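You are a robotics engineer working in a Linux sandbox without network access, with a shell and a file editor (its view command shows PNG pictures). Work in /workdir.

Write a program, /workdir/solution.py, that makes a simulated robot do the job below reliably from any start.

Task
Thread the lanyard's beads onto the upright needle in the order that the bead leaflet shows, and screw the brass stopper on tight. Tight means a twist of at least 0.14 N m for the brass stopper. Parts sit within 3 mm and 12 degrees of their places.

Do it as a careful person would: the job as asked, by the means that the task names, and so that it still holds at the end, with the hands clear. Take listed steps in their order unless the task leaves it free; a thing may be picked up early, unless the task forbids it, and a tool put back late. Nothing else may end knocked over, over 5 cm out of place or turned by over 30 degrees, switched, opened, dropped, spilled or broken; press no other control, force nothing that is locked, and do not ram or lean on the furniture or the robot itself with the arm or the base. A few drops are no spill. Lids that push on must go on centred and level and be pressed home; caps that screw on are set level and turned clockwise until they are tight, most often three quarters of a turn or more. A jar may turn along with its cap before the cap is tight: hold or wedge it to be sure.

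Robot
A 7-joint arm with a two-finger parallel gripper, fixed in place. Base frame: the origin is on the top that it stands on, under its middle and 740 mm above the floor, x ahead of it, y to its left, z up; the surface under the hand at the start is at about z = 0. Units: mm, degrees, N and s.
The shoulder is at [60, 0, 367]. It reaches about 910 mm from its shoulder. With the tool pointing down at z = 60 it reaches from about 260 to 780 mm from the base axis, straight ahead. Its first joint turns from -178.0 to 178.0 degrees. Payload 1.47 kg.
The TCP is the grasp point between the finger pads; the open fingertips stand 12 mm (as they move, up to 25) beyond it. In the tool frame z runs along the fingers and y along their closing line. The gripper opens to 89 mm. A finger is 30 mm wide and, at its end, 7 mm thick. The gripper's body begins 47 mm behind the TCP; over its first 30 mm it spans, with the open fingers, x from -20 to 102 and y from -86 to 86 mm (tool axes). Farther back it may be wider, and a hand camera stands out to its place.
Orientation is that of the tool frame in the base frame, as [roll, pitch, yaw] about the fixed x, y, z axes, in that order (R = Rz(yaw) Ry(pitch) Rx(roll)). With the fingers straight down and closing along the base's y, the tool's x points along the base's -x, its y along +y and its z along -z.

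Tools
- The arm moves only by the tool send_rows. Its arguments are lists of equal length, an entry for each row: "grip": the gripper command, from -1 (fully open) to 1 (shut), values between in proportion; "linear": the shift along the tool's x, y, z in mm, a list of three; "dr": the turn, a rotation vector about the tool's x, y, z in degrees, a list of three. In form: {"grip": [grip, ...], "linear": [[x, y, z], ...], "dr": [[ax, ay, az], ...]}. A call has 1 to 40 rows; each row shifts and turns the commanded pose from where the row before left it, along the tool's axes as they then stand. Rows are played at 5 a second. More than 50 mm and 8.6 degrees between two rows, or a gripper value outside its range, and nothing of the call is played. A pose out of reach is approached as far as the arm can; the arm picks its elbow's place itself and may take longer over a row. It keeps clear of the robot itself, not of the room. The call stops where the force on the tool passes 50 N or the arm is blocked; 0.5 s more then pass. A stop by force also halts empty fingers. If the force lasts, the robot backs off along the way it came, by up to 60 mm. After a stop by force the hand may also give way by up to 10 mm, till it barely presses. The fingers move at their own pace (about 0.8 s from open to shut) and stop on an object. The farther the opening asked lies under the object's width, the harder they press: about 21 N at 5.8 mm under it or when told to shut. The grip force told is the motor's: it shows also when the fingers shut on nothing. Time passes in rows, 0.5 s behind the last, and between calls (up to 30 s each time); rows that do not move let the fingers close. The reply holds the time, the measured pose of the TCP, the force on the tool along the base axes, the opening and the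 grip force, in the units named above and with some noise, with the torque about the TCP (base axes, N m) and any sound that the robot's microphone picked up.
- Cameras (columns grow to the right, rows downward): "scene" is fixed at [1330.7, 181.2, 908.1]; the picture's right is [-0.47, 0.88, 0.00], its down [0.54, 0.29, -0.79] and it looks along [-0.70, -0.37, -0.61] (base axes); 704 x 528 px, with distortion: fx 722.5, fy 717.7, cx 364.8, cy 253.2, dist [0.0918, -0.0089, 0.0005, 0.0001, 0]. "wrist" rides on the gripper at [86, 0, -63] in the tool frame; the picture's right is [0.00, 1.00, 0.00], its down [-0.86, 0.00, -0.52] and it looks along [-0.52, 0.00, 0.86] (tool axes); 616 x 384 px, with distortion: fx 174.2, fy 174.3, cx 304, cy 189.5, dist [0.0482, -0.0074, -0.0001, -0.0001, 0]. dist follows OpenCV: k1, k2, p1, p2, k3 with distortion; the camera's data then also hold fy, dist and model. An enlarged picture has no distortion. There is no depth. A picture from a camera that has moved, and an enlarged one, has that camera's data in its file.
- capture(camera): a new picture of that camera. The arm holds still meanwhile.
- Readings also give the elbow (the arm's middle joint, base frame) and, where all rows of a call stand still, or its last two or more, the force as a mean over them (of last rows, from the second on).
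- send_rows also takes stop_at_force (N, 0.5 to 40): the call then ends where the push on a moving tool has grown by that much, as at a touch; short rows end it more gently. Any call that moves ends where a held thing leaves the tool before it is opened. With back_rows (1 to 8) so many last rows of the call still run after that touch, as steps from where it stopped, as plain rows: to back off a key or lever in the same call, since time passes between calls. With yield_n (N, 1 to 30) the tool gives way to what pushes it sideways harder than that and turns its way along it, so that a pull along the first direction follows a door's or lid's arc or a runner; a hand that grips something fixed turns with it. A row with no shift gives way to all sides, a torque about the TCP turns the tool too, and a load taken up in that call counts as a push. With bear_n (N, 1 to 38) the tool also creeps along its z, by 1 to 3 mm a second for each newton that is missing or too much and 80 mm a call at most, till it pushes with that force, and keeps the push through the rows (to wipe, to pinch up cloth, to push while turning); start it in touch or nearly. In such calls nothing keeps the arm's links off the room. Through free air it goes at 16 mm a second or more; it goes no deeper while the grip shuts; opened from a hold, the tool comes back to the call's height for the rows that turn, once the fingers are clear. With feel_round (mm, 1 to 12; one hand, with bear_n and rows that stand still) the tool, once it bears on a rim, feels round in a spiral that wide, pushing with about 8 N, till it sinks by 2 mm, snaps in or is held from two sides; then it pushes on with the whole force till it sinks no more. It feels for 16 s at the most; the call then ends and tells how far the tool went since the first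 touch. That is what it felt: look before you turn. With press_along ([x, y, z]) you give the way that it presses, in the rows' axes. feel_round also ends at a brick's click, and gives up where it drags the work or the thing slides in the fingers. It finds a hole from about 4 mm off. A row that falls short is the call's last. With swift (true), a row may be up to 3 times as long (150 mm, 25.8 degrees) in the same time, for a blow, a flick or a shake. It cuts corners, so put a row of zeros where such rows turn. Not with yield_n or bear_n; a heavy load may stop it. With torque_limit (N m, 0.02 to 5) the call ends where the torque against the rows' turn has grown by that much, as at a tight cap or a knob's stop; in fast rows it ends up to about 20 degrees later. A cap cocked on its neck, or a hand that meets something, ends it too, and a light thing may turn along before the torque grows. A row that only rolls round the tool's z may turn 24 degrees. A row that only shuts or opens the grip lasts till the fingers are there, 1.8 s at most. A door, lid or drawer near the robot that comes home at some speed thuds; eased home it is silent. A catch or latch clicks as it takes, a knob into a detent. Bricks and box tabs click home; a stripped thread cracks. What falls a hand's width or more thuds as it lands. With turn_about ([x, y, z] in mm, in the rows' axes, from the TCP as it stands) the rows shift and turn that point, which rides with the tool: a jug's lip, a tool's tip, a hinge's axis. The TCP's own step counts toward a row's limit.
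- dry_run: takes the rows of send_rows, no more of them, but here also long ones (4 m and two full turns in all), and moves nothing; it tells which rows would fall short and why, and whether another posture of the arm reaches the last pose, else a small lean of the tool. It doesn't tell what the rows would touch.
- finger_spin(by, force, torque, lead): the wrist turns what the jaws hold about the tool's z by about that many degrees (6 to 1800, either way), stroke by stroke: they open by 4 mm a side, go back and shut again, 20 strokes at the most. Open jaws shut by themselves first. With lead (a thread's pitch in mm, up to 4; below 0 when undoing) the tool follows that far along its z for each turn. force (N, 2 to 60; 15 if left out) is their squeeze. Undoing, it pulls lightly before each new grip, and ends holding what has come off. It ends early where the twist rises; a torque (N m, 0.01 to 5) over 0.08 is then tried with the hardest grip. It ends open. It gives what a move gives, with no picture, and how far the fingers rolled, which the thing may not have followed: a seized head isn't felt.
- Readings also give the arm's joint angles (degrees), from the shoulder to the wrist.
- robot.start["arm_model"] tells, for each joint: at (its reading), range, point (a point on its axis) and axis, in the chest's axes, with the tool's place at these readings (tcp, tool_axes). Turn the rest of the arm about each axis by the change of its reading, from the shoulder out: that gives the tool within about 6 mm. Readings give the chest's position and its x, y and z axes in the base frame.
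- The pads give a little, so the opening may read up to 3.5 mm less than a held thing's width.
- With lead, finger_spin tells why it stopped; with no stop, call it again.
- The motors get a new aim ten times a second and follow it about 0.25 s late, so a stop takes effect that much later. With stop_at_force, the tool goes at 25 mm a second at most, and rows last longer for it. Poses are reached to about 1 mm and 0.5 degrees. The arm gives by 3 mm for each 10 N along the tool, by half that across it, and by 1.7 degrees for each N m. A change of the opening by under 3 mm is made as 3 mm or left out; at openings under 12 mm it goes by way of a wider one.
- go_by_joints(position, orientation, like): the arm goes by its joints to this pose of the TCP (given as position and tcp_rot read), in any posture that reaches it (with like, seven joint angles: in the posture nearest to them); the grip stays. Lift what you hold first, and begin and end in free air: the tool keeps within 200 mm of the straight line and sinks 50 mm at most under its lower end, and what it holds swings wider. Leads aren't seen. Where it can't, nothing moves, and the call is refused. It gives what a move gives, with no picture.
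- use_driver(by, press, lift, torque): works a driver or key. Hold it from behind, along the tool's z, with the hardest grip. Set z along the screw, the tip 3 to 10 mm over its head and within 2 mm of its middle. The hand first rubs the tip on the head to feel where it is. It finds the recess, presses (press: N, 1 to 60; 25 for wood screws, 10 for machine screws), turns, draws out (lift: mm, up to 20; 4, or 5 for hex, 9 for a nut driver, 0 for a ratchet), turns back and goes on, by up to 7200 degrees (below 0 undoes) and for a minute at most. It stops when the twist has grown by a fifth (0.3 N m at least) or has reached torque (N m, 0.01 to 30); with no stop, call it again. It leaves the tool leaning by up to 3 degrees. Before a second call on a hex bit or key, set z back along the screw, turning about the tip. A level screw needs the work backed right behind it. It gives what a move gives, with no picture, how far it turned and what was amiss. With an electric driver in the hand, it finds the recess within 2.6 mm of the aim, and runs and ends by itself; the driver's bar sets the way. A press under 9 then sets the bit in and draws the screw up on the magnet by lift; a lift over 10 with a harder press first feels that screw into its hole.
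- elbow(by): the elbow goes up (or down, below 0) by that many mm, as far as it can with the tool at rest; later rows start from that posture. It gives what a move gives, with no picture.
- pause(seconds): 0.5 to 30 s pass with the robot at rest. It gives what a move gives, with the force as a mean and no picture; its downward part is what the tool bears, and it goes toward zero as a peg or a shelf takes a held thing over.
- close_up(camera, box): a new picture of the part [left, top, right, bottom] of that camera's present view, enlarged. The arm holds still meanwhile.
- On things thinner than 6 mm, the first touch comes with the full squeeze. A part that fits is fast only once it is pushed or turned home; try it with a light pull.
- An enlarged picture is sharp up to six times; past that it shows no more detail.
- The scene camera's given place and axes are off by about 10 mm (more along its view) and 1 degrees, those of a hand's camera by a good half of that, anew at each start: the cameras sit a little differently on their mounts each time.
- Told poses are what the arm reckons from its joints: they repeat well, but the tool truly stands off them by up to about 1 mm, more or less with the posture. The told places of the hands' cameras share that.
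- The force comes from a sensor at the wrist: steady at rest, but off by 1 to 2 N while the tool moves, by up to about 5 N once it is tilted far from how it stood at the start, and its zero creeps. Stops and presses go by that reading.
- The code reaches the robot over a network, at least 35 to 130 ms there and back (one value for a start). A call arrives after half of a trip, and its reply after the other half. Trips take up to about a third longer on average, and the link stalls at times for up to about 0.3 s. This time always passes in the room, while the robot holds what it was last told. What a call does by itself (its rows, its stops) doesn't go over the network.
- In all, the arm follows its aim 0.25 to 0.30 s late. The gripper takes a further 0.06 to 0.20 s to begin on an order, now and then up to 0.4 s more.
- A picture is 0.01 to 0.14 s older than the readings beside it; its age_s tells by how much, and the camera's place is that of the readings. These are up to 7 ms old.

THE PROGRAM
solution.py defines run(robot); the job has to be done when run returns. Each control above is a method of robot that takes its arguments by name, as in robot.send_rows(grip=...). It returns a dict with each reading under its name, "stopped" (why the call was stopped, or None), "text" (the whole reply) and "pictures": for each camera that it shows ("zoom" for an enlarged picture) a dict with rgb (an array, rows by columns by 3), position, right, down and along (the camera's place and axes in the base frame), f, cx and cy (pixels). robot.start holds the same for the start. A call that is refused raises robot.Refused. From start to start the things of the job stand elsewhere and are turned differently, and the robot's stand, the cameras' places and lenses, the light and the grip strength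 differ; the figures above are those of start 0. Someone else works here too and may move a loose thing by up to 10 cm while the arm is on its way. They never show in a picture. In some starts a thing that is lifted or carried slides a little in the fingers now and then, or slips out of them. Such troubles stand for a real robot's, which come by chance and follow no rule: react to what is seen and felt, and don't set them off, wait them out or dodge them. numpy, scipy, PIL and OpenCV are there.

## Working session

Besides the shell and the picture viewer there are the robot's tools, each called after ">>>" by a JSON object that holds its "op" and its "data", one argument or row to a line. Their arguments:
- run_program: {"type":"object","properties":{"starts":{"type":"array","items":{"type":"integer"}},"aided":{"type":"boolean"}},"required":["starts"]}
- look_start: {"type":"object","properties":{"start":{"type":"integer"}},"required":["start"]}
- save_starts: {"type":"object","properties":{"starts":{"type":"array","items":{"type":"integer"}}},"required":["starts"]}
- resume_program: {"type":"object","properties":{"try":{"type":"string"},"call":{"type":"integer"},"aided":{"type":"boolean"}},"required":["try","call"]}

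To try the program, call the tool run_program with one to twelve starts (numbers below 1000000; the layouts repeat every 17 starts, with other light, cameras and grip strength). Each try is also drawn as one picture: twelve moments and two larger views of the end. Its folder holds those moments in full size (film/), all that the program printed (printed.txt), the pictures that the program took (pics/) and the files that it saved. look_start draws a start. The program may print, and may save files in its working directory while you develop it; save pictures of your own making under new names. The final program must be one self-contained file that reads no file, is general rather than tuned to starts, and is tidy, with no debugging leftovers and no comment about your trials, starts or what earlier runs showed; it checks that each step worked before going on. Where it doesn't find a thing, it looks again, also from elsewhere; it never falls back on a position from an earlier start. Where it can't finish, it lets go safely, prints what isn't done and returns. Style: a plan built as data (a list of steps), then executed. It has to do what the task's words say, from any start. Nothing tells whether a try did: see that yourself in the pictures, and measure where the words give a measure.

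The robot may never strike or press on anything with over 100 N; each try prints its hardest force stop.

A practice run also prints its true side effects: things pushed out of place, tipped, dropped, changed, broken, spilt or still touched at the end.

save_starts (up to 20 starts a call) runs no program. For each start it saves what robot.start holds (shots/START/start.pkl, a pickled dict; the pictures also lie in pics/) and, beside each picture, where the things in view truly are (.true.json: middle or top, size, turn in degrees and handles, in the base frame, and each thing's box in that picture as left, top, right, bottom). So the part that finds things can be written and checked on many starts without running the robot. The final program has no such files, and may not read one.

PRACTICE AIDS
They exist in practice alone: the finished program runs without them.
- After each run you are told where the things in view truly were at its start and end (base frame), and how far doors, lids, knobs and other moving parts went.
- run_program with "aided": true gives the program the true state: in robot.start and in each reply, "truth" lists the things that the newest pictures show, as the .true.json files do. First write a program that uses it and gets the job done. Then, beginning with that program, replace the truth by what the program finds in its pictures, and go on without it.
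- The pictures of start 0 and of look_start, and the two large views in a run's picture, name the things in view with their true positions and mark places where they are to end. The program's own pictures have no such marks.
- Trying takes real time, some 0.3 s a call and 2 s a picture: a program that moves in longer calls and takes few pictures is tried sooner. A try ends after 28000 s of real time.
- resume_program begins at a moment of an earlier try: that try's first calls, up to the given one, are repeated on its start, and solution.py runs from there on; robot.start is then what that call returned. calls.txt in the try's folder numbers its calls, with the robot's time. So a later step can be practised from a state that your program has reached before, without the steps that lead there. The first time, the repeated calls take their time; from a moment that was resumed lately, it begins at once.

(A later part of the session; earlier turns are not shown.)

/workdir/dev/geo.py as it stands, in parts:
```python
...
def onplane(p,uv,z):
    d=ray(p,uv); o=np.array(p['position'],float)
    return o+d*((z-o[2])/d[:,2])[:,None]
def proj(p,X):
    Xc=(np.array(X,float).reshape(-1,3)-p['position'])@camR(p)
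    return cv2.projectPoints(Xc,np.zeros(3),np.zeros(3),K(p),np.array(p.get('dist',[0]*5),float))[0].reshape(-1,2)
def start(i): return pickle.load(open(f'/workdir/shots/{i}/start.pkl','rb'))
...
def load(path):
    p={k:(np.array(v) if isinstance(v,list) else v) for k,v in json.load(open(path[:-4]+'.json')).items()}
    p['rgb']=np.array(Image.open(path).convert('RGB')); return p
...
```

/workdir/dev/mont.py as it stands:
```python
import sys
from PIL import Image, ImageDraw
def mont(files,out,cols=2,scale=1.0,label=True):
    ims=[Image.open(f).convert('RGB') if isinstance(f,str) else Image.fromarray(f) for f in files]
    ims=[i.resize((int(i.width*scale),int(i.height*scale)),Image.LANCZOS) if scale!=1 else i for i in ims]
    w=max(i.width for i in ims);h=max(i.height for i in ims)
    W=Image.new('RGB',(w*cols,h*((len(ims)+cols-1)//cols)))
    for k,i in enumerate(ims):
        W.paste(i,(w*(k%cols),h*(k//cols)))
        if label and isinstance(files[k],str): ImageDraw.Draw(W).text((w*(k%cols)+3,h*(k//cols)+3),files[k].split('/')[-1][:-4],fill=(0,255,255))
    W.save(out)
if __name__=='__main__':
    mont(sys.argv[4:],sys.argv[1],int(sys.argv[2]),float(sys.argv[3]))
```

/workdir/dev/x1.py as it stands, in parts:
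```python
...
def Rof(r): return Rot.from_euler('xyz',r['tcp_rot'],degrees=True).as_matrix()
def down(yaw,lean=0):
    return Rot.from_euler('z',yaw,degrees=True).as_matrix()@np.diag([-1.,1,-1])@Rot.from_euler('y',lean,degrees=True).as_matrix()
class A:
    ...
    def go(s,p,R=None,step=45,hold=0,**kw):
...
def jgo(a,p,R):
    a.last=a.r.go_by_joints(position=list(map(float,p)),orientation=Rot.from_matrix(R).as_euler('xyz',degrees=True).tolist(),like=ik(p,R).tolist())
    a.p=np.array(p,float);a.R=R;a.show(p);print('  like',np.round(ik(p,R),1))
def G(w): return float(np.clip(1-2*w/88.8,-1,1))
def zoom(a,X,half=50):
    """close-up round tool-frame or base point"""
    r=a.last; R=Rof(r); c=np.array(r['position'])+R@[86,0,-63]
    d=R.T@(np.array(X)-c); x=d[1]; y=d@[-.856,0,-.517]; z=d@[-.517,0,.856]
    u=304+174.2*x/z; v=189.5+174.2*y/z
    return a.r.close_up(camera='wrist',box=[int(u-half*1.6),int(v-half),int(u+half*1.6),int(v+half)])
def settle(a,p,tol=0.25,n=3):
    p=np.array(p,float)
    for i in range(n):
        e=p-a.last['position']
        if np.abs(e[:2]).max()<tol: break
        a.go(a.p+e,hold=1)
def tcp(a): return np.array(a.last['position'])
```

```bash
cd /workdir; grep -e stopped -e === runs/005_start0/printed.txt | sed -e 's/ T \[[^]]*\]//' -e 's/ \[[^]]*,[^]]*,[^]]*,[^]]*,[^]]*\]//' | cut -c1-150; P=runs/005_start0/pics; python3 dev/mont.py view/a.png 3 0.9 $P/{005,034,053,055,071,104,153,167,170,174}_zoom.png; python3 dev/mont.py view/b.png 2 0.9 $P/{171,177}_zoom.png
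```

```text
=== bead 0
13.3 cmd [644.0, -385.0, 235.0] pos [643.2, -384.6, 201.1] [180.0, 0.0, -30.1] F [-0.1, 0.1, -0.3] w 0.0 17.1 stopped in row 6: the held thing left th
20.9 cmd [515.5, -325.5, 135.0] pos [515.9, -325.6, 197.9] [180.0, 0.0, -30.0] F [0.1, 0.0, 0.7] w 0.0 17.1 stopped in row 11: the force on the tool c
=== bead 1
=== bead 2
69.3 cmd [514.8, -325.9, 135.0] pos [514.5, -326.1, 186.3] [179.9, 0.0, -29.8] F [-0.2, 0.3, 0.1] w 17.6 21.2 stopped in row 14: the force on the tool
=== bead 3
89.4 cmd [515.1, -325.4, 135.0] pos [515.1, -325.0, 198.5] [-179.7, -0.1, -30.2] F [-0.6, 0.2, 0.0] w 22.9 20.7 stopped in row 10: the force on the to
=== bead 4
=== bead 5
131.8 cmd [515.0, -326.0, 135.0] pos [515.2, -326.3, 198.2] [179.9, 0.0, -30.2] F [-0.8, 0.6, 0.1] w 22.9 21.0 stopped in row 10: the force on the too
=== bead 6
=== bead 7
172.7 cmd [515.1, -326.5, 164.5] pos [514.6, -327.1, 198.6] [180.0, 0.0, -29.5] F [-0.1, 0.1, 0.1] w 20.3 21.2 stopped in row 10: the force on the too
=== bead 8
193.5 cmd [515.1, -326.4, 182.5] pos [515.6, -326.2, 199.3] [179.9, 0.2, -30.2] F [-0.3, 0.0, 0.1] w 23.6 20.8 stopped in row 10: the force on the too
=== bead 9
212.2 cmd [515.2, -325.4, 185.0] pos [514.5, -325.6, 194.9] [-179.8, -0.2, -29.8] F [-0.2, -0.3, 0.8] w 21.2 20.5 stopped in row 17: the force on the 
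```

View /workdir/view/a.png

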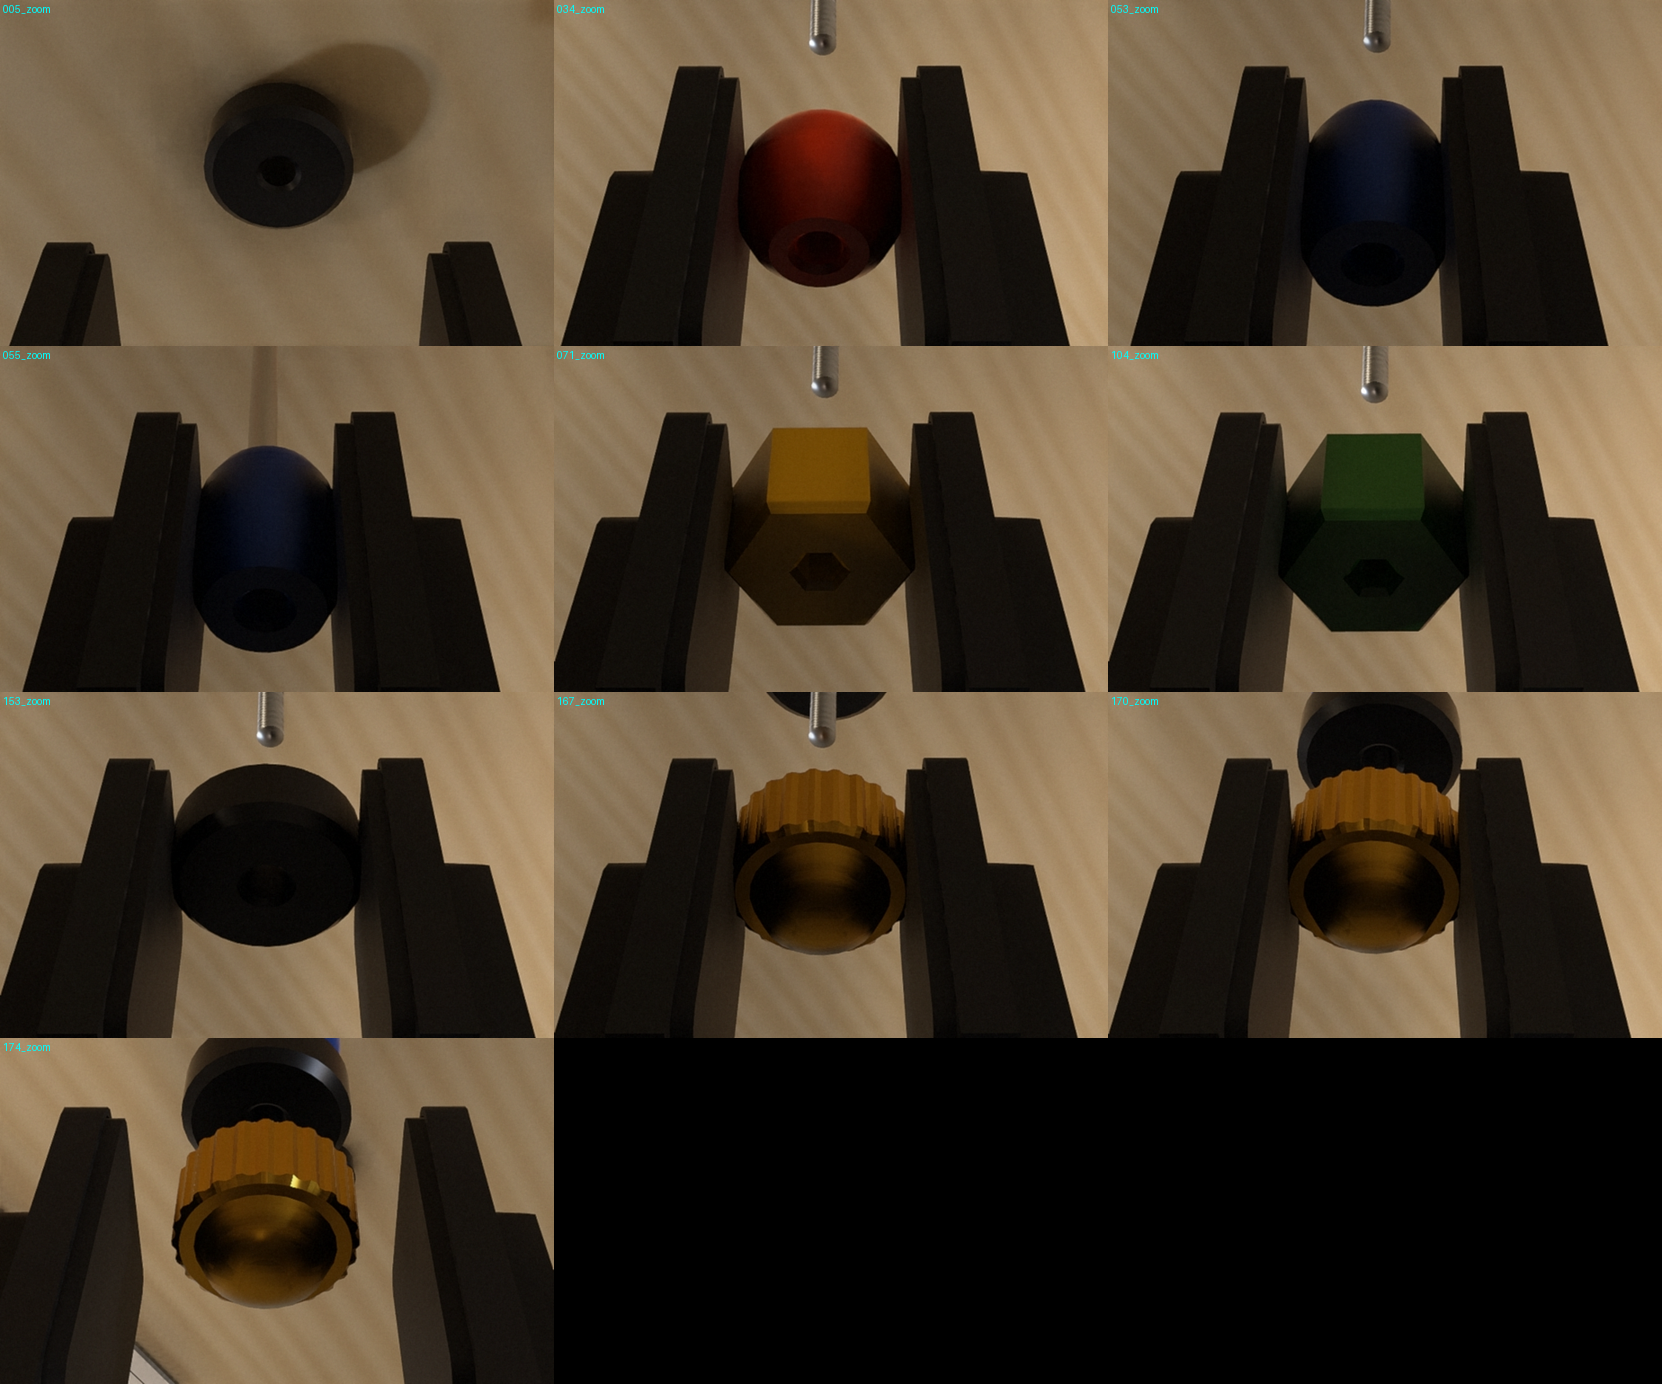

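```bash
cd /workdir; sed -i 's/        a.go(a.p+e,hold=1)/        a.go(a.p+0.5*e,hold=1)/' dev/x1.py; cat > solution.py <<'EOF'
import sys; sys.path.insert(0,'/workdir/dev')
sys.stdout=open('log.txt','w',buffering=1)
from x1 import *
def run(robot):
    a=A(robot)
    B=[[644,-385,5],[423,-307,9],[567,-204,10],[394,-427,8],[469,-384,9],[550,-397,8],[601,-275,10],[300,-257,9],[390,-379,5],[631,-139,8]]
    NM='disc round barrel hex round hex barrel round disc brass'.split()
    Y=[150,80,200,101,52,109,200,150,90,180]
    H=[10,18,20,15,18,15,20,18,10,14]
    N=np.array([515,-326,174.3])
    jgo(a,[470,-150,300],down(180))
    top=20
    def near(r,nm,p):
        T=r['truth']; T=T['things'] if isinstance(T,dict) else T
        T=[t for t in T if t['name'].startswith(nm)]
        return min(T,key=lambda t:np.linalg.norm(np.array(t['centre'])-p)) if T else None
    def held(tag,nm):
        r=zoom(a,tcp(a)-[0,0,25],32); t=near(r,nm,tcp(a)-[0,0,20])
        print('## ',tag,nm,t and (np.round(a.R.T@(t['centre']-tcp(a)),1),t['tilt']),a.last['gripper_width'])
    for i,(b,y,h) in enumerate(zip(B,Y,H)):
      for attempt in range(3):
        print('=== bead',i)
        a.g=G(38); a.go([b[0],b[1],235],down(y))
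        t=near(robot.capture(camera='wrist'),NM[i],b); print('## seen',b,t['centre'],t['tilt'],t['yaw']); b=t['centre']
        a.go([b[0],b[1],235]); a.go([b[0],b[1],70],hold=1)
        t=near(zoom(a,b,32),NM[i],b)
        if t is None or np.abs(np.array(t['centre'])-b).max()>2: print('## moved',t); a.go([b[0],b[1],235]); continue
        a.go([b[0],b[1],22],step=8,stop_at_force=3); a.go(a.p+[0,0,1])
        a.g=1; a.go(a.p,hold=3)
        held('grasp',NM[i])
        r=a.go([b[0],b[1],235],step=30)
        if r['stopped']: print('## LOST',r['text'][-300:], [l for l in r['text'].split('\n') if 'sound' in l]); a.go([b[0],b[1],235]); continue
        r=a.go([N[0],N[1],230],down(150),hold=1)
        if r['stopped']: print('## LOST in carry'); continue
        a.go([N[0],N[1],222]); settle(a,[N[0],N[1],222],n=1)
        held('carry',NM[i])
        break
      if i==9: break
      z=max(135,top+28)
      r=a.go([a.p[0],a.p[1],z],step=3,stop_at_force=4)
      print('## insert',z,r['position'])
      a.g=G(34); r=a.go(a.p,hold=3)
      a.go([a.p[0],a.p[1],235])
      top+=h
    r=a.go([a.p[0],a.p[1],185],step=2,stop_at_force=4)
    print('## stopper',r['position'])
    for k in range(3):
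        a.last=r=robot.finger_spin(by=1080,force=20,torque=0.2,lead=0.7); print('##',r['position'],r['stopped'],r['text'].split('chest axes')[1].split('\n')[1:])
        held('spun','brass')
    a.p=tcp(a); a.R=Rof(a.last); a.g=G(40); a.go(a.p,hold=2); a.go(a.p+[0,0,80])
EOF
```

```text
(no output)
```

>>> {"op": "run_program", "data": {
  "starts": [0,17,34,51],
  "aided": true
}}

```text
start 0: the program ran to its end; ended at 400 s after 186 calls; force stops 0; side effects: none; picture: runs/006_start0/film.png
truly, at the start (base frame, mm): disc bead middle [644.0, -385.0, 5.0], turned 147.0 degrees; round bead middle [423.0, -307.0, 9.0], turned -36.0 degrees; barrel bead middle [567.0, -204.0, 10.0], turned 36.0 degrees; hex bead middle [394.0, -427.0, 8.0], turned 11.0 degrees; round bead middle [469.0, -384.0, 9.0], turned 34.0 degrees; hex bead middle [550.0, -397.0, 8.0], turned -41.0 degrees; barrel bead middle [601.0, -275.0, 10.0], turned 102.0 degrees; round bead middle [300.0, -257.0, 9.0], turned 50.0 degrees; disc bead middle [390.0, -379.0, 5.0], turned 57.0 degrees; brass stopper middle [631.0, -139.0, 8.0], turned -57.0 degrees
truly, at the end (base frame, mm): disc bead middle [514.0, -325.0, 25.0], turned 147.0 degrees; round bead middle [515.0, -325.0, 39.0], turned 7.0 degrees; barrel bead middle [320.0, -286.0, 9.0], turned -92.0 degrees; hex bead middle [514.0, -325.0, 55.0], turned 56.0 degrees; round bead middle [515.0, -325.0, 71.0], turned 140.0 degrees; hex bead middle [515.0, -325.0, 87.0], turned 5.0 degrees; barrel bead middle [516.0, -325.0, 105.0], turned 45.0 degrees; round bead middle [755.0, -466.0, 10.0], turned 151.0 degrees; disc bead middle [516.0, -326.0, 120.0], turned 116.0 degrees; brass stopper middle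 [515.0, -325.0, 170.0], turned 73.0 degrees; bead leaflet middle [513.0, -591.0, 133.0], turned -180.0 degrees; blue strand middle [155.0, -325.0, 4.0]

start 17: the program ran to its end; ended at 416 s after 174 calls; force stops 0; side effects: none; picture: runs/006_start17/film.png
truly, at the start (base frame, mm): disc bead middle [644.0, -385.0, 5.0], turned 147.0 degrees; round bead middle [423.0, -307.0, 9.0], turned -36.0 degrees; barrel bead middle [567.0, -204.0, 10.0], turned 36.0 degrees; hex bead middle [394.0, -427.0, 8.0], turned 11.0 degrees; round bead middle [469.0, -384.0, 9.0], turned 34.0 degrees; hex bead middle [550.0, -397.0, 8.0], turned -41.0 degrees; barrel bead middle [601.0, -275.0, 10.0], turned 102.0 degrees; round bead middle [300.0, -257.0, 9.0], turned 50.0 degrees; disc bead middle [390.0, -379.0, 5.0], turned 57.0 degrees; brass stopper middle [631.0, -139.0, 8.0], turned -57.0 degrees
truly, at the end (base frame, mm): disc bead middle [515.0, -325.0, 25.0], turned 146.0 degrees; round bead middle [515.0, -324.0, 39.0], turned 23.0 degrees; barrel bead middle [515.0, -325.0, 58.0], turned -9.0 degrees; hex bead middle [515.0, -326.0, 75.0], turned 53.0 degrees; round bead middle [516.0, -325.0, 91.0], turned 122.0 degrees; hex bead middle [515.0, -325.0, 108.0], turned -39.0 degrees; barrel bead middle [515.0, -325.0, 125.0], turned 11.0 degrees; round bead middle [515.0, -325.0, 144.0], turned -34.0 degrees; disc bead middle [515.0, -325.0, 157.0], turned 11.0 degrees; brass stopper middle [515.0, -325.0, 170.0], turned 71.0 degrees; bead leaflet middle [513.0, -591.0, 133.0], turned -180.0 degrees; blue strand middle [155.0, -325.0, 4.0]

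start 34: the program ran to its end; ended at 412 s after 192 calls; force stops 0; side effects: none; picture: runs/006_start34/film.png
truly, at the start (base frame, mm): disc bead middle [644.0, -385.0, 5.0], turned 147.0 degrees; round bead middle [423.0, -307.0, 9.0], turned -36.0 degrees; barrel bead middle [567.0, -204.0, 10.0], turned 36.0 degrees; hex bead middle [394.0, -427.0, 8.0], turned 11.0 degrees; round bead middle [469.0, -384.0, 9.0], turned 34.0 degrees; hex bead middle [550.0, -397.0, 8.0], turned -41.0 degrees; barrel bead middle [601.0, -275.0, 10.0], turned 102.0 degrees; round bead middle [300.0, -257.0, 9.0], turned 50.0 degrees; disc bead middle [390.0, -379.0, 5.0], turned 57.0 degrees; brass stopper middle [631.0, -139.0, 8.0], turned -57.0 degrees
truly, at the end (base frame, mm): disc bead middle [515.0, -325.0, 25.0], turned 149.0 degrees; round bead middle [515.0, -324.0, 39.0], turned 22.0 degrees; barrel bead middle [444.0, -421.0, 9.0], turned 152.0 degrees; hex bead middle [516.0, -325.0, 55.0], turned 73.0 degrees; round bead middle [515.0, -325.0, 71.0], turned 121.0 degrees; hex bead middle [515.0, -324.0, 87.0], turned -6.0 degrees; barrel bead middle [515.0, -325.0, 105.0], turned 36.0 degrees; round bead middle [515.0, -325.0, 124.0], turned 57.0 degrees; disc bead middle [515.0, -325.0, 137.0], turned 120.0 degrees; brass stopper middle [515.0, -325.0, 170.0], turned 75.0 degrees; bead leaflet middle [513.0, -591.0, 133.0], turned -180.0 degrees

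start 51: the program ran to its end; ended at 396 s after 175 calls; force stops 0; side effects: none; picture: runs/006_start51/film.png
truly, at the start (base frame, mm): disc bead middle [644.0, -385.0, 5.0], turned 147.0 degrees; round bead middle [423.0, -307.0, 9.0], turned -36.0 degrees; barrel bead middle [567.0, -204.0, 10.0], turned 36.0 degrees; hex bead middle [394.0, -427.0, 8.0], turned 11.0 degrees; round bead middle [469.0, -384.0, 9.0], turned 34.0 degrees; hex bead middle [550.0, -397.0, 8.0], turned -41.0 degrees; barrel bead middle [601.0, -275.0, 10.0], turned 102.0 degrees; round bead middle [300.0, -257.0, 9.0], turned 50.0 degrees; disc bead middle [390.0, -379.0, 5.0], turned 57.0 degrees; brass stopper middle [631.0, -139.0, 8.0], turned -57.0 degrees
truly, at the end (base frame, mm): disc bead middle [515.0, -325.0, 25.0], turned 146.0 degrees; round bead middle [515.0, -325.0, 39.0], turned 32.0 degrees; barrel bead middle [516.0, -325.0, 58.0], turned -27.0 degrees; hex bead middle [514.0, -325.0, 75.0], turned 58.0 degrees; round bead middle [514.0, -325.0, 91.0], turned 138.0 degrees; hex bead middle [515.0, -326.0, 108.0], turned -19.0 degrees; barrel bead middle [515.0, -324.0, 125.0], turned 52.0 degrees; round bead middle [515.0, -325.0, 144.0], turned 31.0 degrees; disc bead middle [515.0, -325.0, 157.0], turned 116.0 degrees; brass stopper middle [515.0, -325.0, 170.0], turned 130.0 degrees; bead leaflet middle [513.0, -591.0, 133.0], turned -180.0 degrees; blue strand middle [155.0, -325.0, 4.0]
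```

```bash
cd /workdir; for s in 0 17 34 51; do echo "--- $s"; grep -e '##' -e stopped runs/006_start$s/log.txt | grep -v -e '## seen' -e 'changed by as much'| sed -e 's/array//; s/np.float64//g; s/## //' | cut -c1-330 | awk '{printf "%s%s", $0, (/insert|LOST|moved|\[.*\[.fingers|spun|stopper/ ? "\n" : " | ")}' | tr -s ' '; done
```

```text
--- 0
 grasp disc (([-0.1, -0.3, 21.2]), 0) 23.9 | carry disc (([ 0.6, -1. , 20.9]), 0) 23.9 | insert 135 [515.7, -325.2, 134.7]
 grasp round (([ 0.8, 0.6, 16.9]), 0) 20.9 | carry round (([ 0.6, -0.4, 16.8]), 0) 20.9 | insert 135 [514.5, -325.9, 185.1]
 grasp barrel (([-0.1, -0.5, 16.2]), 0) 17.6 | 65.4 cmd [567.0, -204.0, 235.0] pos [567.7, -204.2, 234.7] [179.7, 0.1, 20.0] F [-0.2, 0.0, 0.0] T [0.0, -0.03, 0.01] w 0.0 16.6 [-21.4, 20.0, -0.4, 106.7, -0.2, 53.1, -41.7] stopped in row 7: the held thing left the tool; the commanded pose is now the measured one | LOST .1, -41.7]
stopped in row 7: the held thing left the tool; the commanded pose is now the measured one [] | grasp barrel (([ 0. , -0.2, 17.1]), 90) 17.6 | carry barrel (([ 0.1, -0.8, 17.3]), 90) 17.6 | insert 135 [515.1, -325.6, 198.3]
 grasp hex (([ 0. , 0.4, 17.9]), 0) 20.0 | carry hex (([ 1.1, -0.3, 19. ]), 0) 20.0 | insert 135 [515.7, -326.1, 197.7]
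 grasp round (([ 0.5, 0.5, 17.2]), 0) 20.9 | carry round (([ 0.3, -0.2, 17.1]), 0) 20.9 | insert 135 [514.8, -325.4, 134.4]
 grasp hex (([ 1.6, -0.1, 18.3]), 0) 20.0 | carry hex (([ 1. , -0.6, 18.9]), 0) 20.0 | insert 135 [514.3, -325.1, 197.0]
 grasp barrel (([ 0.1, -0.7, 16. ]), 0) 17.6 | carry barrel (([-0.3, -0.7, 15.7]), 0) 17.6 | insert 144 [515.7, -325.9, 143.7]
 grasp round (([ 0.3, -0.7, 16.7]), 1) 20.3 | carry round (([ 0.9, -0.5, 19.6]), 88) 20.3 | insert 164 [515.6, -326.4, 202.9]
 grasp disc (([ 0.3, 0.2, 21. ]), 0) 23.6 | carry disc (([ 0.8, -0.1, 21.2]), 0) 23.6 | insert 182 [515.0, -325.9, 185.0]
 grasp brass (([ 1. , -0.6, 18.3]), 0) 21.6 | carry brass (([ 1.4, -0.4, 18.4]), 0) 21.6 | stopper [514.8, -325.8, 198.3]
[514.7, -325.5, 195.7] None ['fingers rolled: 1080.0', 'strokes: 7']
 spun brass (([ 0. , -0.5, 22.7]), 0) 32.8
[515.1, -325.4, 191.3] None ['fingers rolled: 1080.0', 'strokes: 7']
 spun brass (([-0.3, -0.2, 20.3]), 0) 31.7
[515.7, -325.1, 190.9] the twist at the wrist rose to the torque asked for ['fingers rolled: 153.0', 'strokes: 3', 'stopped: the twist at the wrist rose to the torque asked for']
 spun brass (([-0.7, 0.3, 20.9]), 0) 32.0
--- 17
 grasp disc (([ 0.5, 0.2, 19.5]), 0) 23.9 | carry disc (([ 0.6, -0.4, 20.1]), 0) 23.9 | insert 135 [514.7, -325.9, 183.2]
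 grasp round (([-0.2, -0.2, 15.9]), 0) 20.8 | carry round (([-0.8, 0.4, 15.8]), 0) 20.8 | insert 135 [514.9, -325.9, 134.4]
 grasp barrel (([ 0.1, -0.3, 14.9]), 0) 17.7 | carry barrel (([ 0.4, -0.3, 14.8]), 0) 17.7 | insert 135 [516.0, -326.7, 196.1]
 grasp hex (([-0.9, 0.1, 16.5]), 0) 20.1 | carry hex (([-0.2, -0.1, 17.5]), 0) 20.1 | insert 135 [515.4, -326.3, 183.6]
 grasp round (([-0.1, -0.2, 15.6]), 0) 20.8 | carry round (([-1.3, -0.4, 15.9]), 0) 20.8 | insert 135 [514.8, -326.1, 183.9]
 grasp hex (([ 1.4, -0.4, 16.6]), 0) 20.1 | carry hex (([ 1.7, 0. , 17.6]), 1) 20.1 | insert 135 [514.5, -326.0, 196.8]
 grasp barrel (([-1.2, -0.6, 14.8]), 1) 17.7 | carry barrel (([-2.1, -0.3, 14.7]), 0) 17.7 | insert 144 [515.1, -326.0, 144.1]
 grasp round (([-0.3, 0.5, 15.9]), 0) 20.5 | carry round (([-0.4, -0.7, 16.2]), 0) 20.5 | insert 164 [515.5, -326.5, 195.8]
 grasp disc (([-0.1, 0.4, 19.6]), 0) 23.6 | carry disc (([-1.2, -0.2, 19.5]), 0) 23.6 | insert 182 [514.8, -325.4, 181.1]
 grasp brass (([ 0.4, -0.5, 16.8]), 0) 21.7 | carry brass (([ 0.1, 0.5, 16.5]), 0) 21.7 | stopper [515.4, -325.5, 191.5]
[514.6, -325.9, 188.8] None ['fingers rolled: 1080.0', 'strokes: 7']
 spun brass (([-0.1, -1. , 16.8]), 0) 31.6
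[515.4, -325.9, 186.4] None ['fingers rolled: 1080.0', 'strokes: 7']
 spun brass (([-0.8, -0.6, 16.4]), 0) 31.6
[515.2, -325.6, 187.0] the twist at the wrist rose to the torque asked for ['fingers rolled: 371.0', 'strokes: 7', 'stopped: the twist at the wrist rose to the torque asked for']
 spun brass (([-0.5, -0.4, 17. ]), 0) 31.6
--- 34
 grasp disc (([ 0.2, -0. , 20.6]), 0) 24.0 | carry disc (([ 0.1, 0. , 20.4]), 0) 24.0 | insert 135 [515.4, -326.1, 197.0]
 grasp round (([ 0.3, -0.3, 16.7]), 0) 20.8 | carry round (([ 0.2, 0.3, 16.5]), 0) 20.8 | insert 135 [515.2, -325.8, 134.1]
 grasp barrel (([ 0.2, -0.2, 15.3]), 0) 17.6 | 65.8 cmd [567.0, -204.0, 235.0] pos [566.7, -204.5, 156.0] [180.0, 0.1, 19.8] F [-0.1, 0.1, -0.7] T [-0.02, 0.0, 0.0] w 0.0 22.4 [-21.7, 27.5, -0.3, 109.9, 0.2, 42.6, -41.9] stopped in row 5: the held thing left the tool; the commanded pose is now the measured one | LOST 09.9, 0.2, 42.6, -41.9]
stopped in row 5: the held thing left the tool; the commanded pose is now the measured one [] | grasp barrel (([-0.6, -0. , 16.5]), 90) 20.0 | carry barrel (([ 0.3, -0.1, 15.9]), 90) 20.0 | insert 135 [515.2, -326.1, 198.0]
 grasp hex (([ 0.5, 0.2, 17.3]), 0) 20.0 | carry hex (([ 0.5, 0.1, 16.8]), 0) 20.0 | insert 135 [514.3, -325.7, 195.8]
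moved {'name': 'round bead', 'centre': [522.0, -435.0, 9.0], 'size': [21.0, 21.0, 18.0], 'yaw': 27.0, 'tilt': 0, 'foot_top_z': [0.0, 18.0]}
 grasp round (([ 1.1, 0.6, 16.4]), 1) 20.8 | carry round (([ 0.6, 0. , 16.4]), 1) 20.8 | insert 135 [514.3, -325.3, 134.6]
 grasp hex (([ 1.4, 0.4, 17.4]), 1) 20.0 | carry hex (([ 0.7, 0.9, 18. ]), 1) 20.0 | insert 135 [514.7, -325.7, 197.1]
 grasp barrel (([ 0.8, 0.2, 15.7]), 0) 17.6 | carry barrel (([ 0.7, 0.4, 14.9]), 1) 17.6 | insert 144 [514.5, -325.2, 196.4]
 grasp round (([-0.9, -0.3, 16.4]), 1) 20.5 | carry round (([-0.4, -0. , 17.2]), 1) 20.5 | insert 164 [514.9, -325.9, 184.7]
 grasp disc (([-0.6, -0.1, 20.5]), 0) 23.5 | carry disc (([-0.8, -0.1, 18.5]), 0) 23.5 | insert 182 [515.0, -326.0, 183.2]
 grasp brass (([ 1.2, -0.3, 17.6]), 0) 21.6 | carry brass (([ 1.4, 0. , 17.6]), 0) 21.6 | stopper [515.7, -326.5, 198.3]
[515.9, -325.5, 196.8] None ['fingers rolled: 1080.0', 'strokes: 7']
 spun brass (([-1. , 0.1, 23.8]), 0) 32.4
[515.4, -325.1, 194.3] None ['fingers rolled: 1080.0', 'strokes: 7']
 spun brass (([-0.4, 0.2, 23.3]), 0) 31.6
[516.1, -325.0, 194.3] the twist at the wrist rose to the torque asked for ['fingers rolled: 153.0', 'strokes: 3', 'stopped: the twist at the wrist rose to the torque asked for']
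 spun brass (([-1. , 0.6, 24.3]), 0) 31.6
--- 51
 grasp disc (([ 0.2, 0.1, 20.7]), 0) 24.0 | carry disc (([ 1.1, 0.1, 21. ]), 0) 24.0 | insert 135 [515.1, -326.1, 196.5]
 grasp round (([-0.2, -0.3, 16.5]), 0) 20.8 | carry round (([ 0.2, -0.1, 16.3]), 0) 20.8 | insert 135 [515.4, -326.0, 135.4]
 grasp barrel (([-0.3, -0.4, 15.6]), 0) 17.5 | carry barrel (([-0.3, -0.7, 15. ]), 0) 17.5 | insert 135 [515.2, -326.3, 134.3]
 grasp hex (([-0.2, -0.5, 17.6]), 0) 20.0 | carry hex (([ 0.5, -0.3, 17.7]), 0) 20.0 | insert 135 [515.5, -326.4, 197.1]
 grasp round (([-1.1, 0.3, 16.6]), 0) 20.8 | carry round (([-1.4, -0. , 16.2]), 0) 20.8 | insert 135 [515.1, -325.5, 134.3]
 grasp hex (([ 2. , -0. , 17.8]), 0) 20.0 | carry hex (([ 2.3, -0.2, 18. ]), 0) 20.0 | insert 135 [514.7, -325.4, 197.2]
 grasp barrel (([-1.5, -0.6, 15.7]), 1) 17.5 | carry barrel (([-1.6, -0.8, 15.8]), 1) 17.5 | insert 144 [515.6, -325.4, 183.3]
 grasp round (([ 0.6, -0.3, 16.4]), 1) 20.5 | carry round (([ 1.2, 0.3, 17.2]), 0) 20.5 | insert 164 [515.0, -326.4, 197.6]
 grasp disc (([-0.6, 0.2, 20.7]), 0) 23.5 | carry disc (([-0.8, -0.1, 20.2]), 0) 23.5 | insert 182 [514.3, -325.5, 181.3]
 grasp brass (([ 0.1, -0.3, 17.5]), 0) 21.5 | carry brass (([-0.4, -0.8, 17.2]), 0) 21.5 | stopper [515.1, -325.4, 192.3]
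[515.2, -325.6, 191.1] None ['fingers rolled: 1080.0', 'strokes: 7']
 spun brass (([-0.5, -0.4, 19.1]), 0) 32.8
[514.4, -324.9, 189.0] None ['fingers rolled: 1080.0', 'strokes: 7']
 spun brass (([ 0.5, -0.2, 19. ]), 0) 31.5
[515.5, -323.5, 188.5] the twist at the wrist rose to the torque asked for ['fingers rolled: 144.0', 'strokes: 3', 'stopped: the twist at the wrist rose to the torque asked for']
 spun brass (([ 0.3, 1.6, 18.5]), 0) 32.0
```

```bash
cd /workdir/dev; cat > t2.py <<'EOF'
from geo import *; from kin import *; from mont import mont
print(onplane(start(0)['pictures']['scene'],[[499,211],[683,253],[541,151]],100))
print(onplane(start(16)['pictures']['scene'],[[469,198],[655,251],[521,107]],100))
print(onplane(start(1)['pictures']['scene'],[[571,371],[703,261]],100))
print(onplane(start(11)['pictures']['scene'],[[528,369],[625,288]],100))
print(onplane(start(12)['pictures']['scene'],[[556,351],[703,365]],100))
ims=[]
for i in (0,7,12,13):
    d=start(i); p=d['pictures']['scene']; k=Kin(d); t,R,P,A=k.fk(d['joint angles']); im=p['rgb'].copy()
    im=cv2.resize(im,None,fx=1.3,fy=1.3)
    def ball(c,r,col):
        uv=proj(p,c)[0]; rr=r*p['f']/((c-p['position'])@p['along']); cv2.circle(im,(int(uv[0]*1.3),int(uv[1]*1.3)),int(rr*1.3),col,1)
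    for c in (P[3],P[4],P[6],(P[3]+P[4])/2, P[6]-R[:,2]*97): ball(c,50,(255,0,0))
    ball(t-R[:,2]*150,40,(0,255,0))
    for x in (-20,20):
      for y in (-86,86): ball(t+R@[x,y,-47],2,(0,255,255))
    for x in (70,102):
      for y in (-25,25):
        for z in (-47,-100): ball(t+R@[x,y,z],2,(255,255,0))
    ims.append(im)
mont(ims,'../view/a.png',2)
EOF
python3 t2.py
```

```text
[[ 156.61 -142.09  100.  ]
 [ 132.86  194.82  100.  ]
 [-114.17 -141.42  100.  ]]
[[ 156.09 -117.35  100.  ]
 [ 128.66  218.72  100.  ]
 [-139.25 -121.18  100.  ]]
[[ 157.77 -136.47  100.  ]
 [-118.84 -122.59  100.  ]]
[[120.06 193.56 100.  ]
 [105.28 -16.12 100.  ]]
[[ 133.57 -118.07  100.  ]
 [-104.99 -116.31  100.  ]]
```

View /workdir/view/a.png

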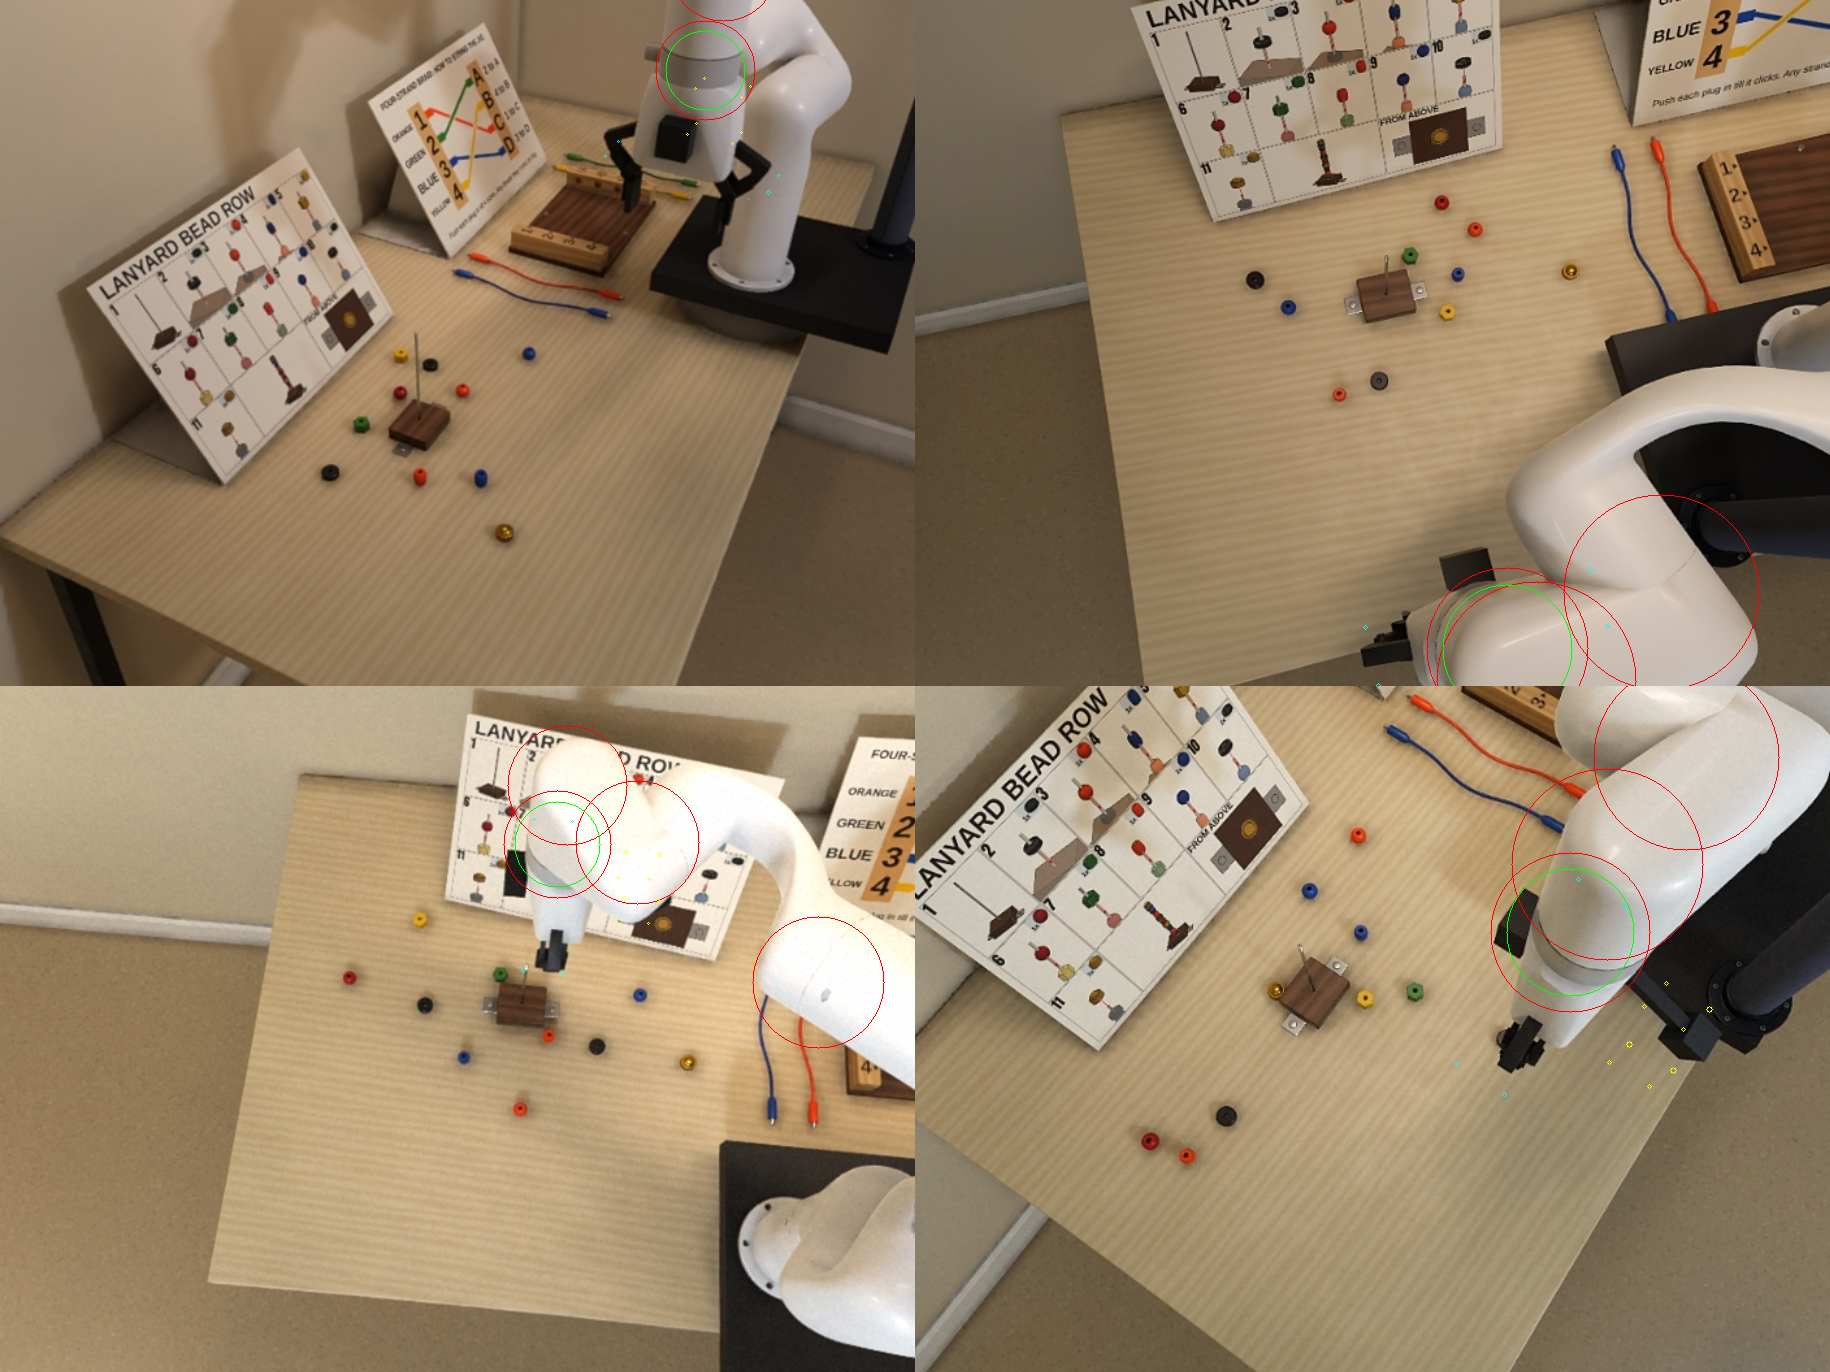

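>>> {"op": "save_starts", "data": {
  "starts": [17,18,19,20,21,22,23,24,25,26,27,28,29,30,31,32,33,34,35,36]
}}

```text
shots/17: start.pkl, pics/000_scene.true.json, pics/000_wrist.true.json
shots/18: start.pkl, pics/000_scene.true.json, pics/000_wrist.true.json
shots/19: start.pkl, pics/000_scene.true.json, pics/000_wrist.true.json
shots/20: start.pkl, pics/000_scene.true.json, pics/000_wrist.true.json
shots/21: start.pkl, pics/000_scene.true.json, pics/000_wrist.true.json
shots/22: start.pkl, pics/000_scene.true.json, pics/000_wrist.true.json
shots/23: start.pkl, pics/000_scene.true.json, pics/000_wrist.true.json
shots/24: start.pkl, pics/000_scene.true.json, pics/000_wrist.true.json
shots/25: start.pkl, pics/000_scene.true.json, pics/000_wrist.true.json
shots/26: start.pkl, pics/000_scene.true.json, pics/000_wrist.true.json
shots/27: start.pkl, pics/000_scene.true.json, pics/000_wrist.true.json
shots/28: start.pkl, pics/000_scene.true.json, pics/000_wrist.true.json
shots/29: start.pkl, pics/000_scene.true.json, pics/000_wrist.true.json
shots/30: start.pkl, pics/000_scene.true.json, pics/000_wrist.true.json
shots/31: start.pkl, pics/000_scene.true.json, pics/000_wrist.true.json
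shots/32: start.pkl, pics/000_scene.true.json, pics/000_wrist.true.json
shots/33: start.pkl, pics/000_scene.true.json, pics/000_wrist.true.json
shots/34: start.pkl, pics/000_scene.true.json, pics/000_wrist.true.json
shots/35: start.pkl, pics/000_scene.true.json, pics/000_wrist.true.json
shots/36: start.pkl, pics/000_scene.true.json, pics/000_wrist.true.json
```

```bash
cd /workdir; cat > solution.py <<'EOF'
import sys; sys.path.insert(0,'/workdir/dev')
sys.stdout=open('log.txt','w',buffering=1)
from x1 import *
from geo import *
def run(robot):
    a=A(robot); s=robot.start['pictures']['scene']
    jgo(a,[470,-150,300],down(180))
    a.g=G(38)
    p=np.array([650,-170,230.]); out=[]
    v=s['position']-(p+[0,0,120]); v/=np.linalg.norm(v)
    z=np.array([0,0,-1.]); z-=v*(z@v); z/=np.linalg.norm(z)
    for name,R in (('x',np.c_[v,np.cross(z,v),z]),('y',np.c_[np.cross(v,z),v,z]),('-y',np.c_[np.cross(-v,z),-v,z])):
        if name=='-y': a.go(p,np.c_[v,np.cross(z,v),z])
        a.go(p,R,hold=3); u=proj(s,p-z*130)[0]
        r=robot.close_up(camera='scene',box=[int(max(0,u[0]-230)),int(max(0,u[1]-172)),int(min(704,u[0]+230)),int(u[1]+172)])
        out.append((a.last,r['pictures']['zoom']))
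    pickle.dump(out,open('out.pkl','wb'))
EOF
```

```text
(no output)
```

>>> {"op": "run_program", "data": {
  "starts": [0]
}}

```text
start 0: the program ran to its end; ended at 16 s after 8 calls; force stops 0; side effects: none; picture: runs/008_start0/film.png
truly, at the start (base frame, mm): disc bead middle [644.0, -385.0, 5.0], turned 147.0 degrees; round bead middle [423.0, -307.0, 9.0], turned -36.0 degrees; barrel bead middle [567.0, -204.0, 10.0], turned 36.0 degrees; hex bead middle [394.0, -427.0, 8.0], turned 11.0 degrees; round bead middle [469.0, -384.0, 9.0], turned 34.0 degrees; hex bead middle [550.0, -397.0, 8.0], turned -41.0 degrees; barrel bead middle [601.0, -275.0, 10.0], turned 102.0 degrees; round bead middle [300.0, -257.0, 9.0], turned 50.0 degrees; disc bead middle [390.0, -379.0, 5.0], turned 57.0 degrees; brass stopper middle [631.0, -139.0, 8.0], turned -57.0 degrees
truly, at the end (base frame, mm): disc bead middle [644.0, -385.0, 5.0], turned 147.0 degrees; round bead middle [423.0, -307.0, 9.0], turned -36.0 degrees; barrel bead middle [567.0, -204.0, 10.0], turned 36.0 degrees; hex bead middle [394.0, -427.0, 8.0], turned 11.0 degrees; round bead middle [469.0, -384.0, 9.0], turned 34.0 degrees; hex bead middle [550.0, -397.0, 8.0], turned -41.0 degrees; barrel bead middle [601.0, -275.0, 10.0], turned 102.0 degrees; round bead middle [300.0, -257.0, 9.0], turned 50.0 degrees; disc bead middle [390.0, -379.0, 5.0], turned 57.0 degrees; brass stopper middle [631.0, -139.0, 8.0], turned -57.0 degrees
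```

```bash
cd /workdir/dev; cat > t3.py <<'EOF'
from geo import *; from mont import mont
out=pickle.load(open('../runs/008_start0/out.pkl','rb')); ims=[]
for k,(st,p) in enumerate(out):
    R=Rot.from_euler('xyz',st['tcp_rot'],degrees=True).as_matrix(); t=np.array(st['position'])
    ax=R[:,1] if k==0 else R[:,0]
    s=2.2; A,Z=np.meshgrid(np.arange(-140,140,1/s),np.arange(-320,50,1/s))
    uv=proj(p,t+A.reshape(-1,1)*ax+Z.reshape(-1,1)*R[:,2]).reshape(*A.shape,2).astype(np.float32)
    im=cv2.remap(p['rgb'],uv[...,0],uv[...,1],cv2.INTER_LINEAR); im=(255*(im/255.)**.6).astype(np.uint8)
    for a in range(-120,140,20):
        cv2.line(im,(int((a+140)*s),0),(int((a+140)*s),2000),(0,200,255) if a else (255,0,0),1); cv2.putText(im,str(a),(int((a+140)*s)-12,30),0,.35,(0,0,255))
    for z in range(-300,50,20):
        cv2.line(im,(0,int((z+320)*s)),(2000,int((z+320)*s)),(0,200,255) if z else (255,0,0),1); cv2.putText(im,str(z),(0,int((z+320)*s)),0,.4,(0,0,255))
    ims.append(im)
mont(ims,'../view/a.png',3)
EOF
python3 t3.py
```

```text
(no output)
```

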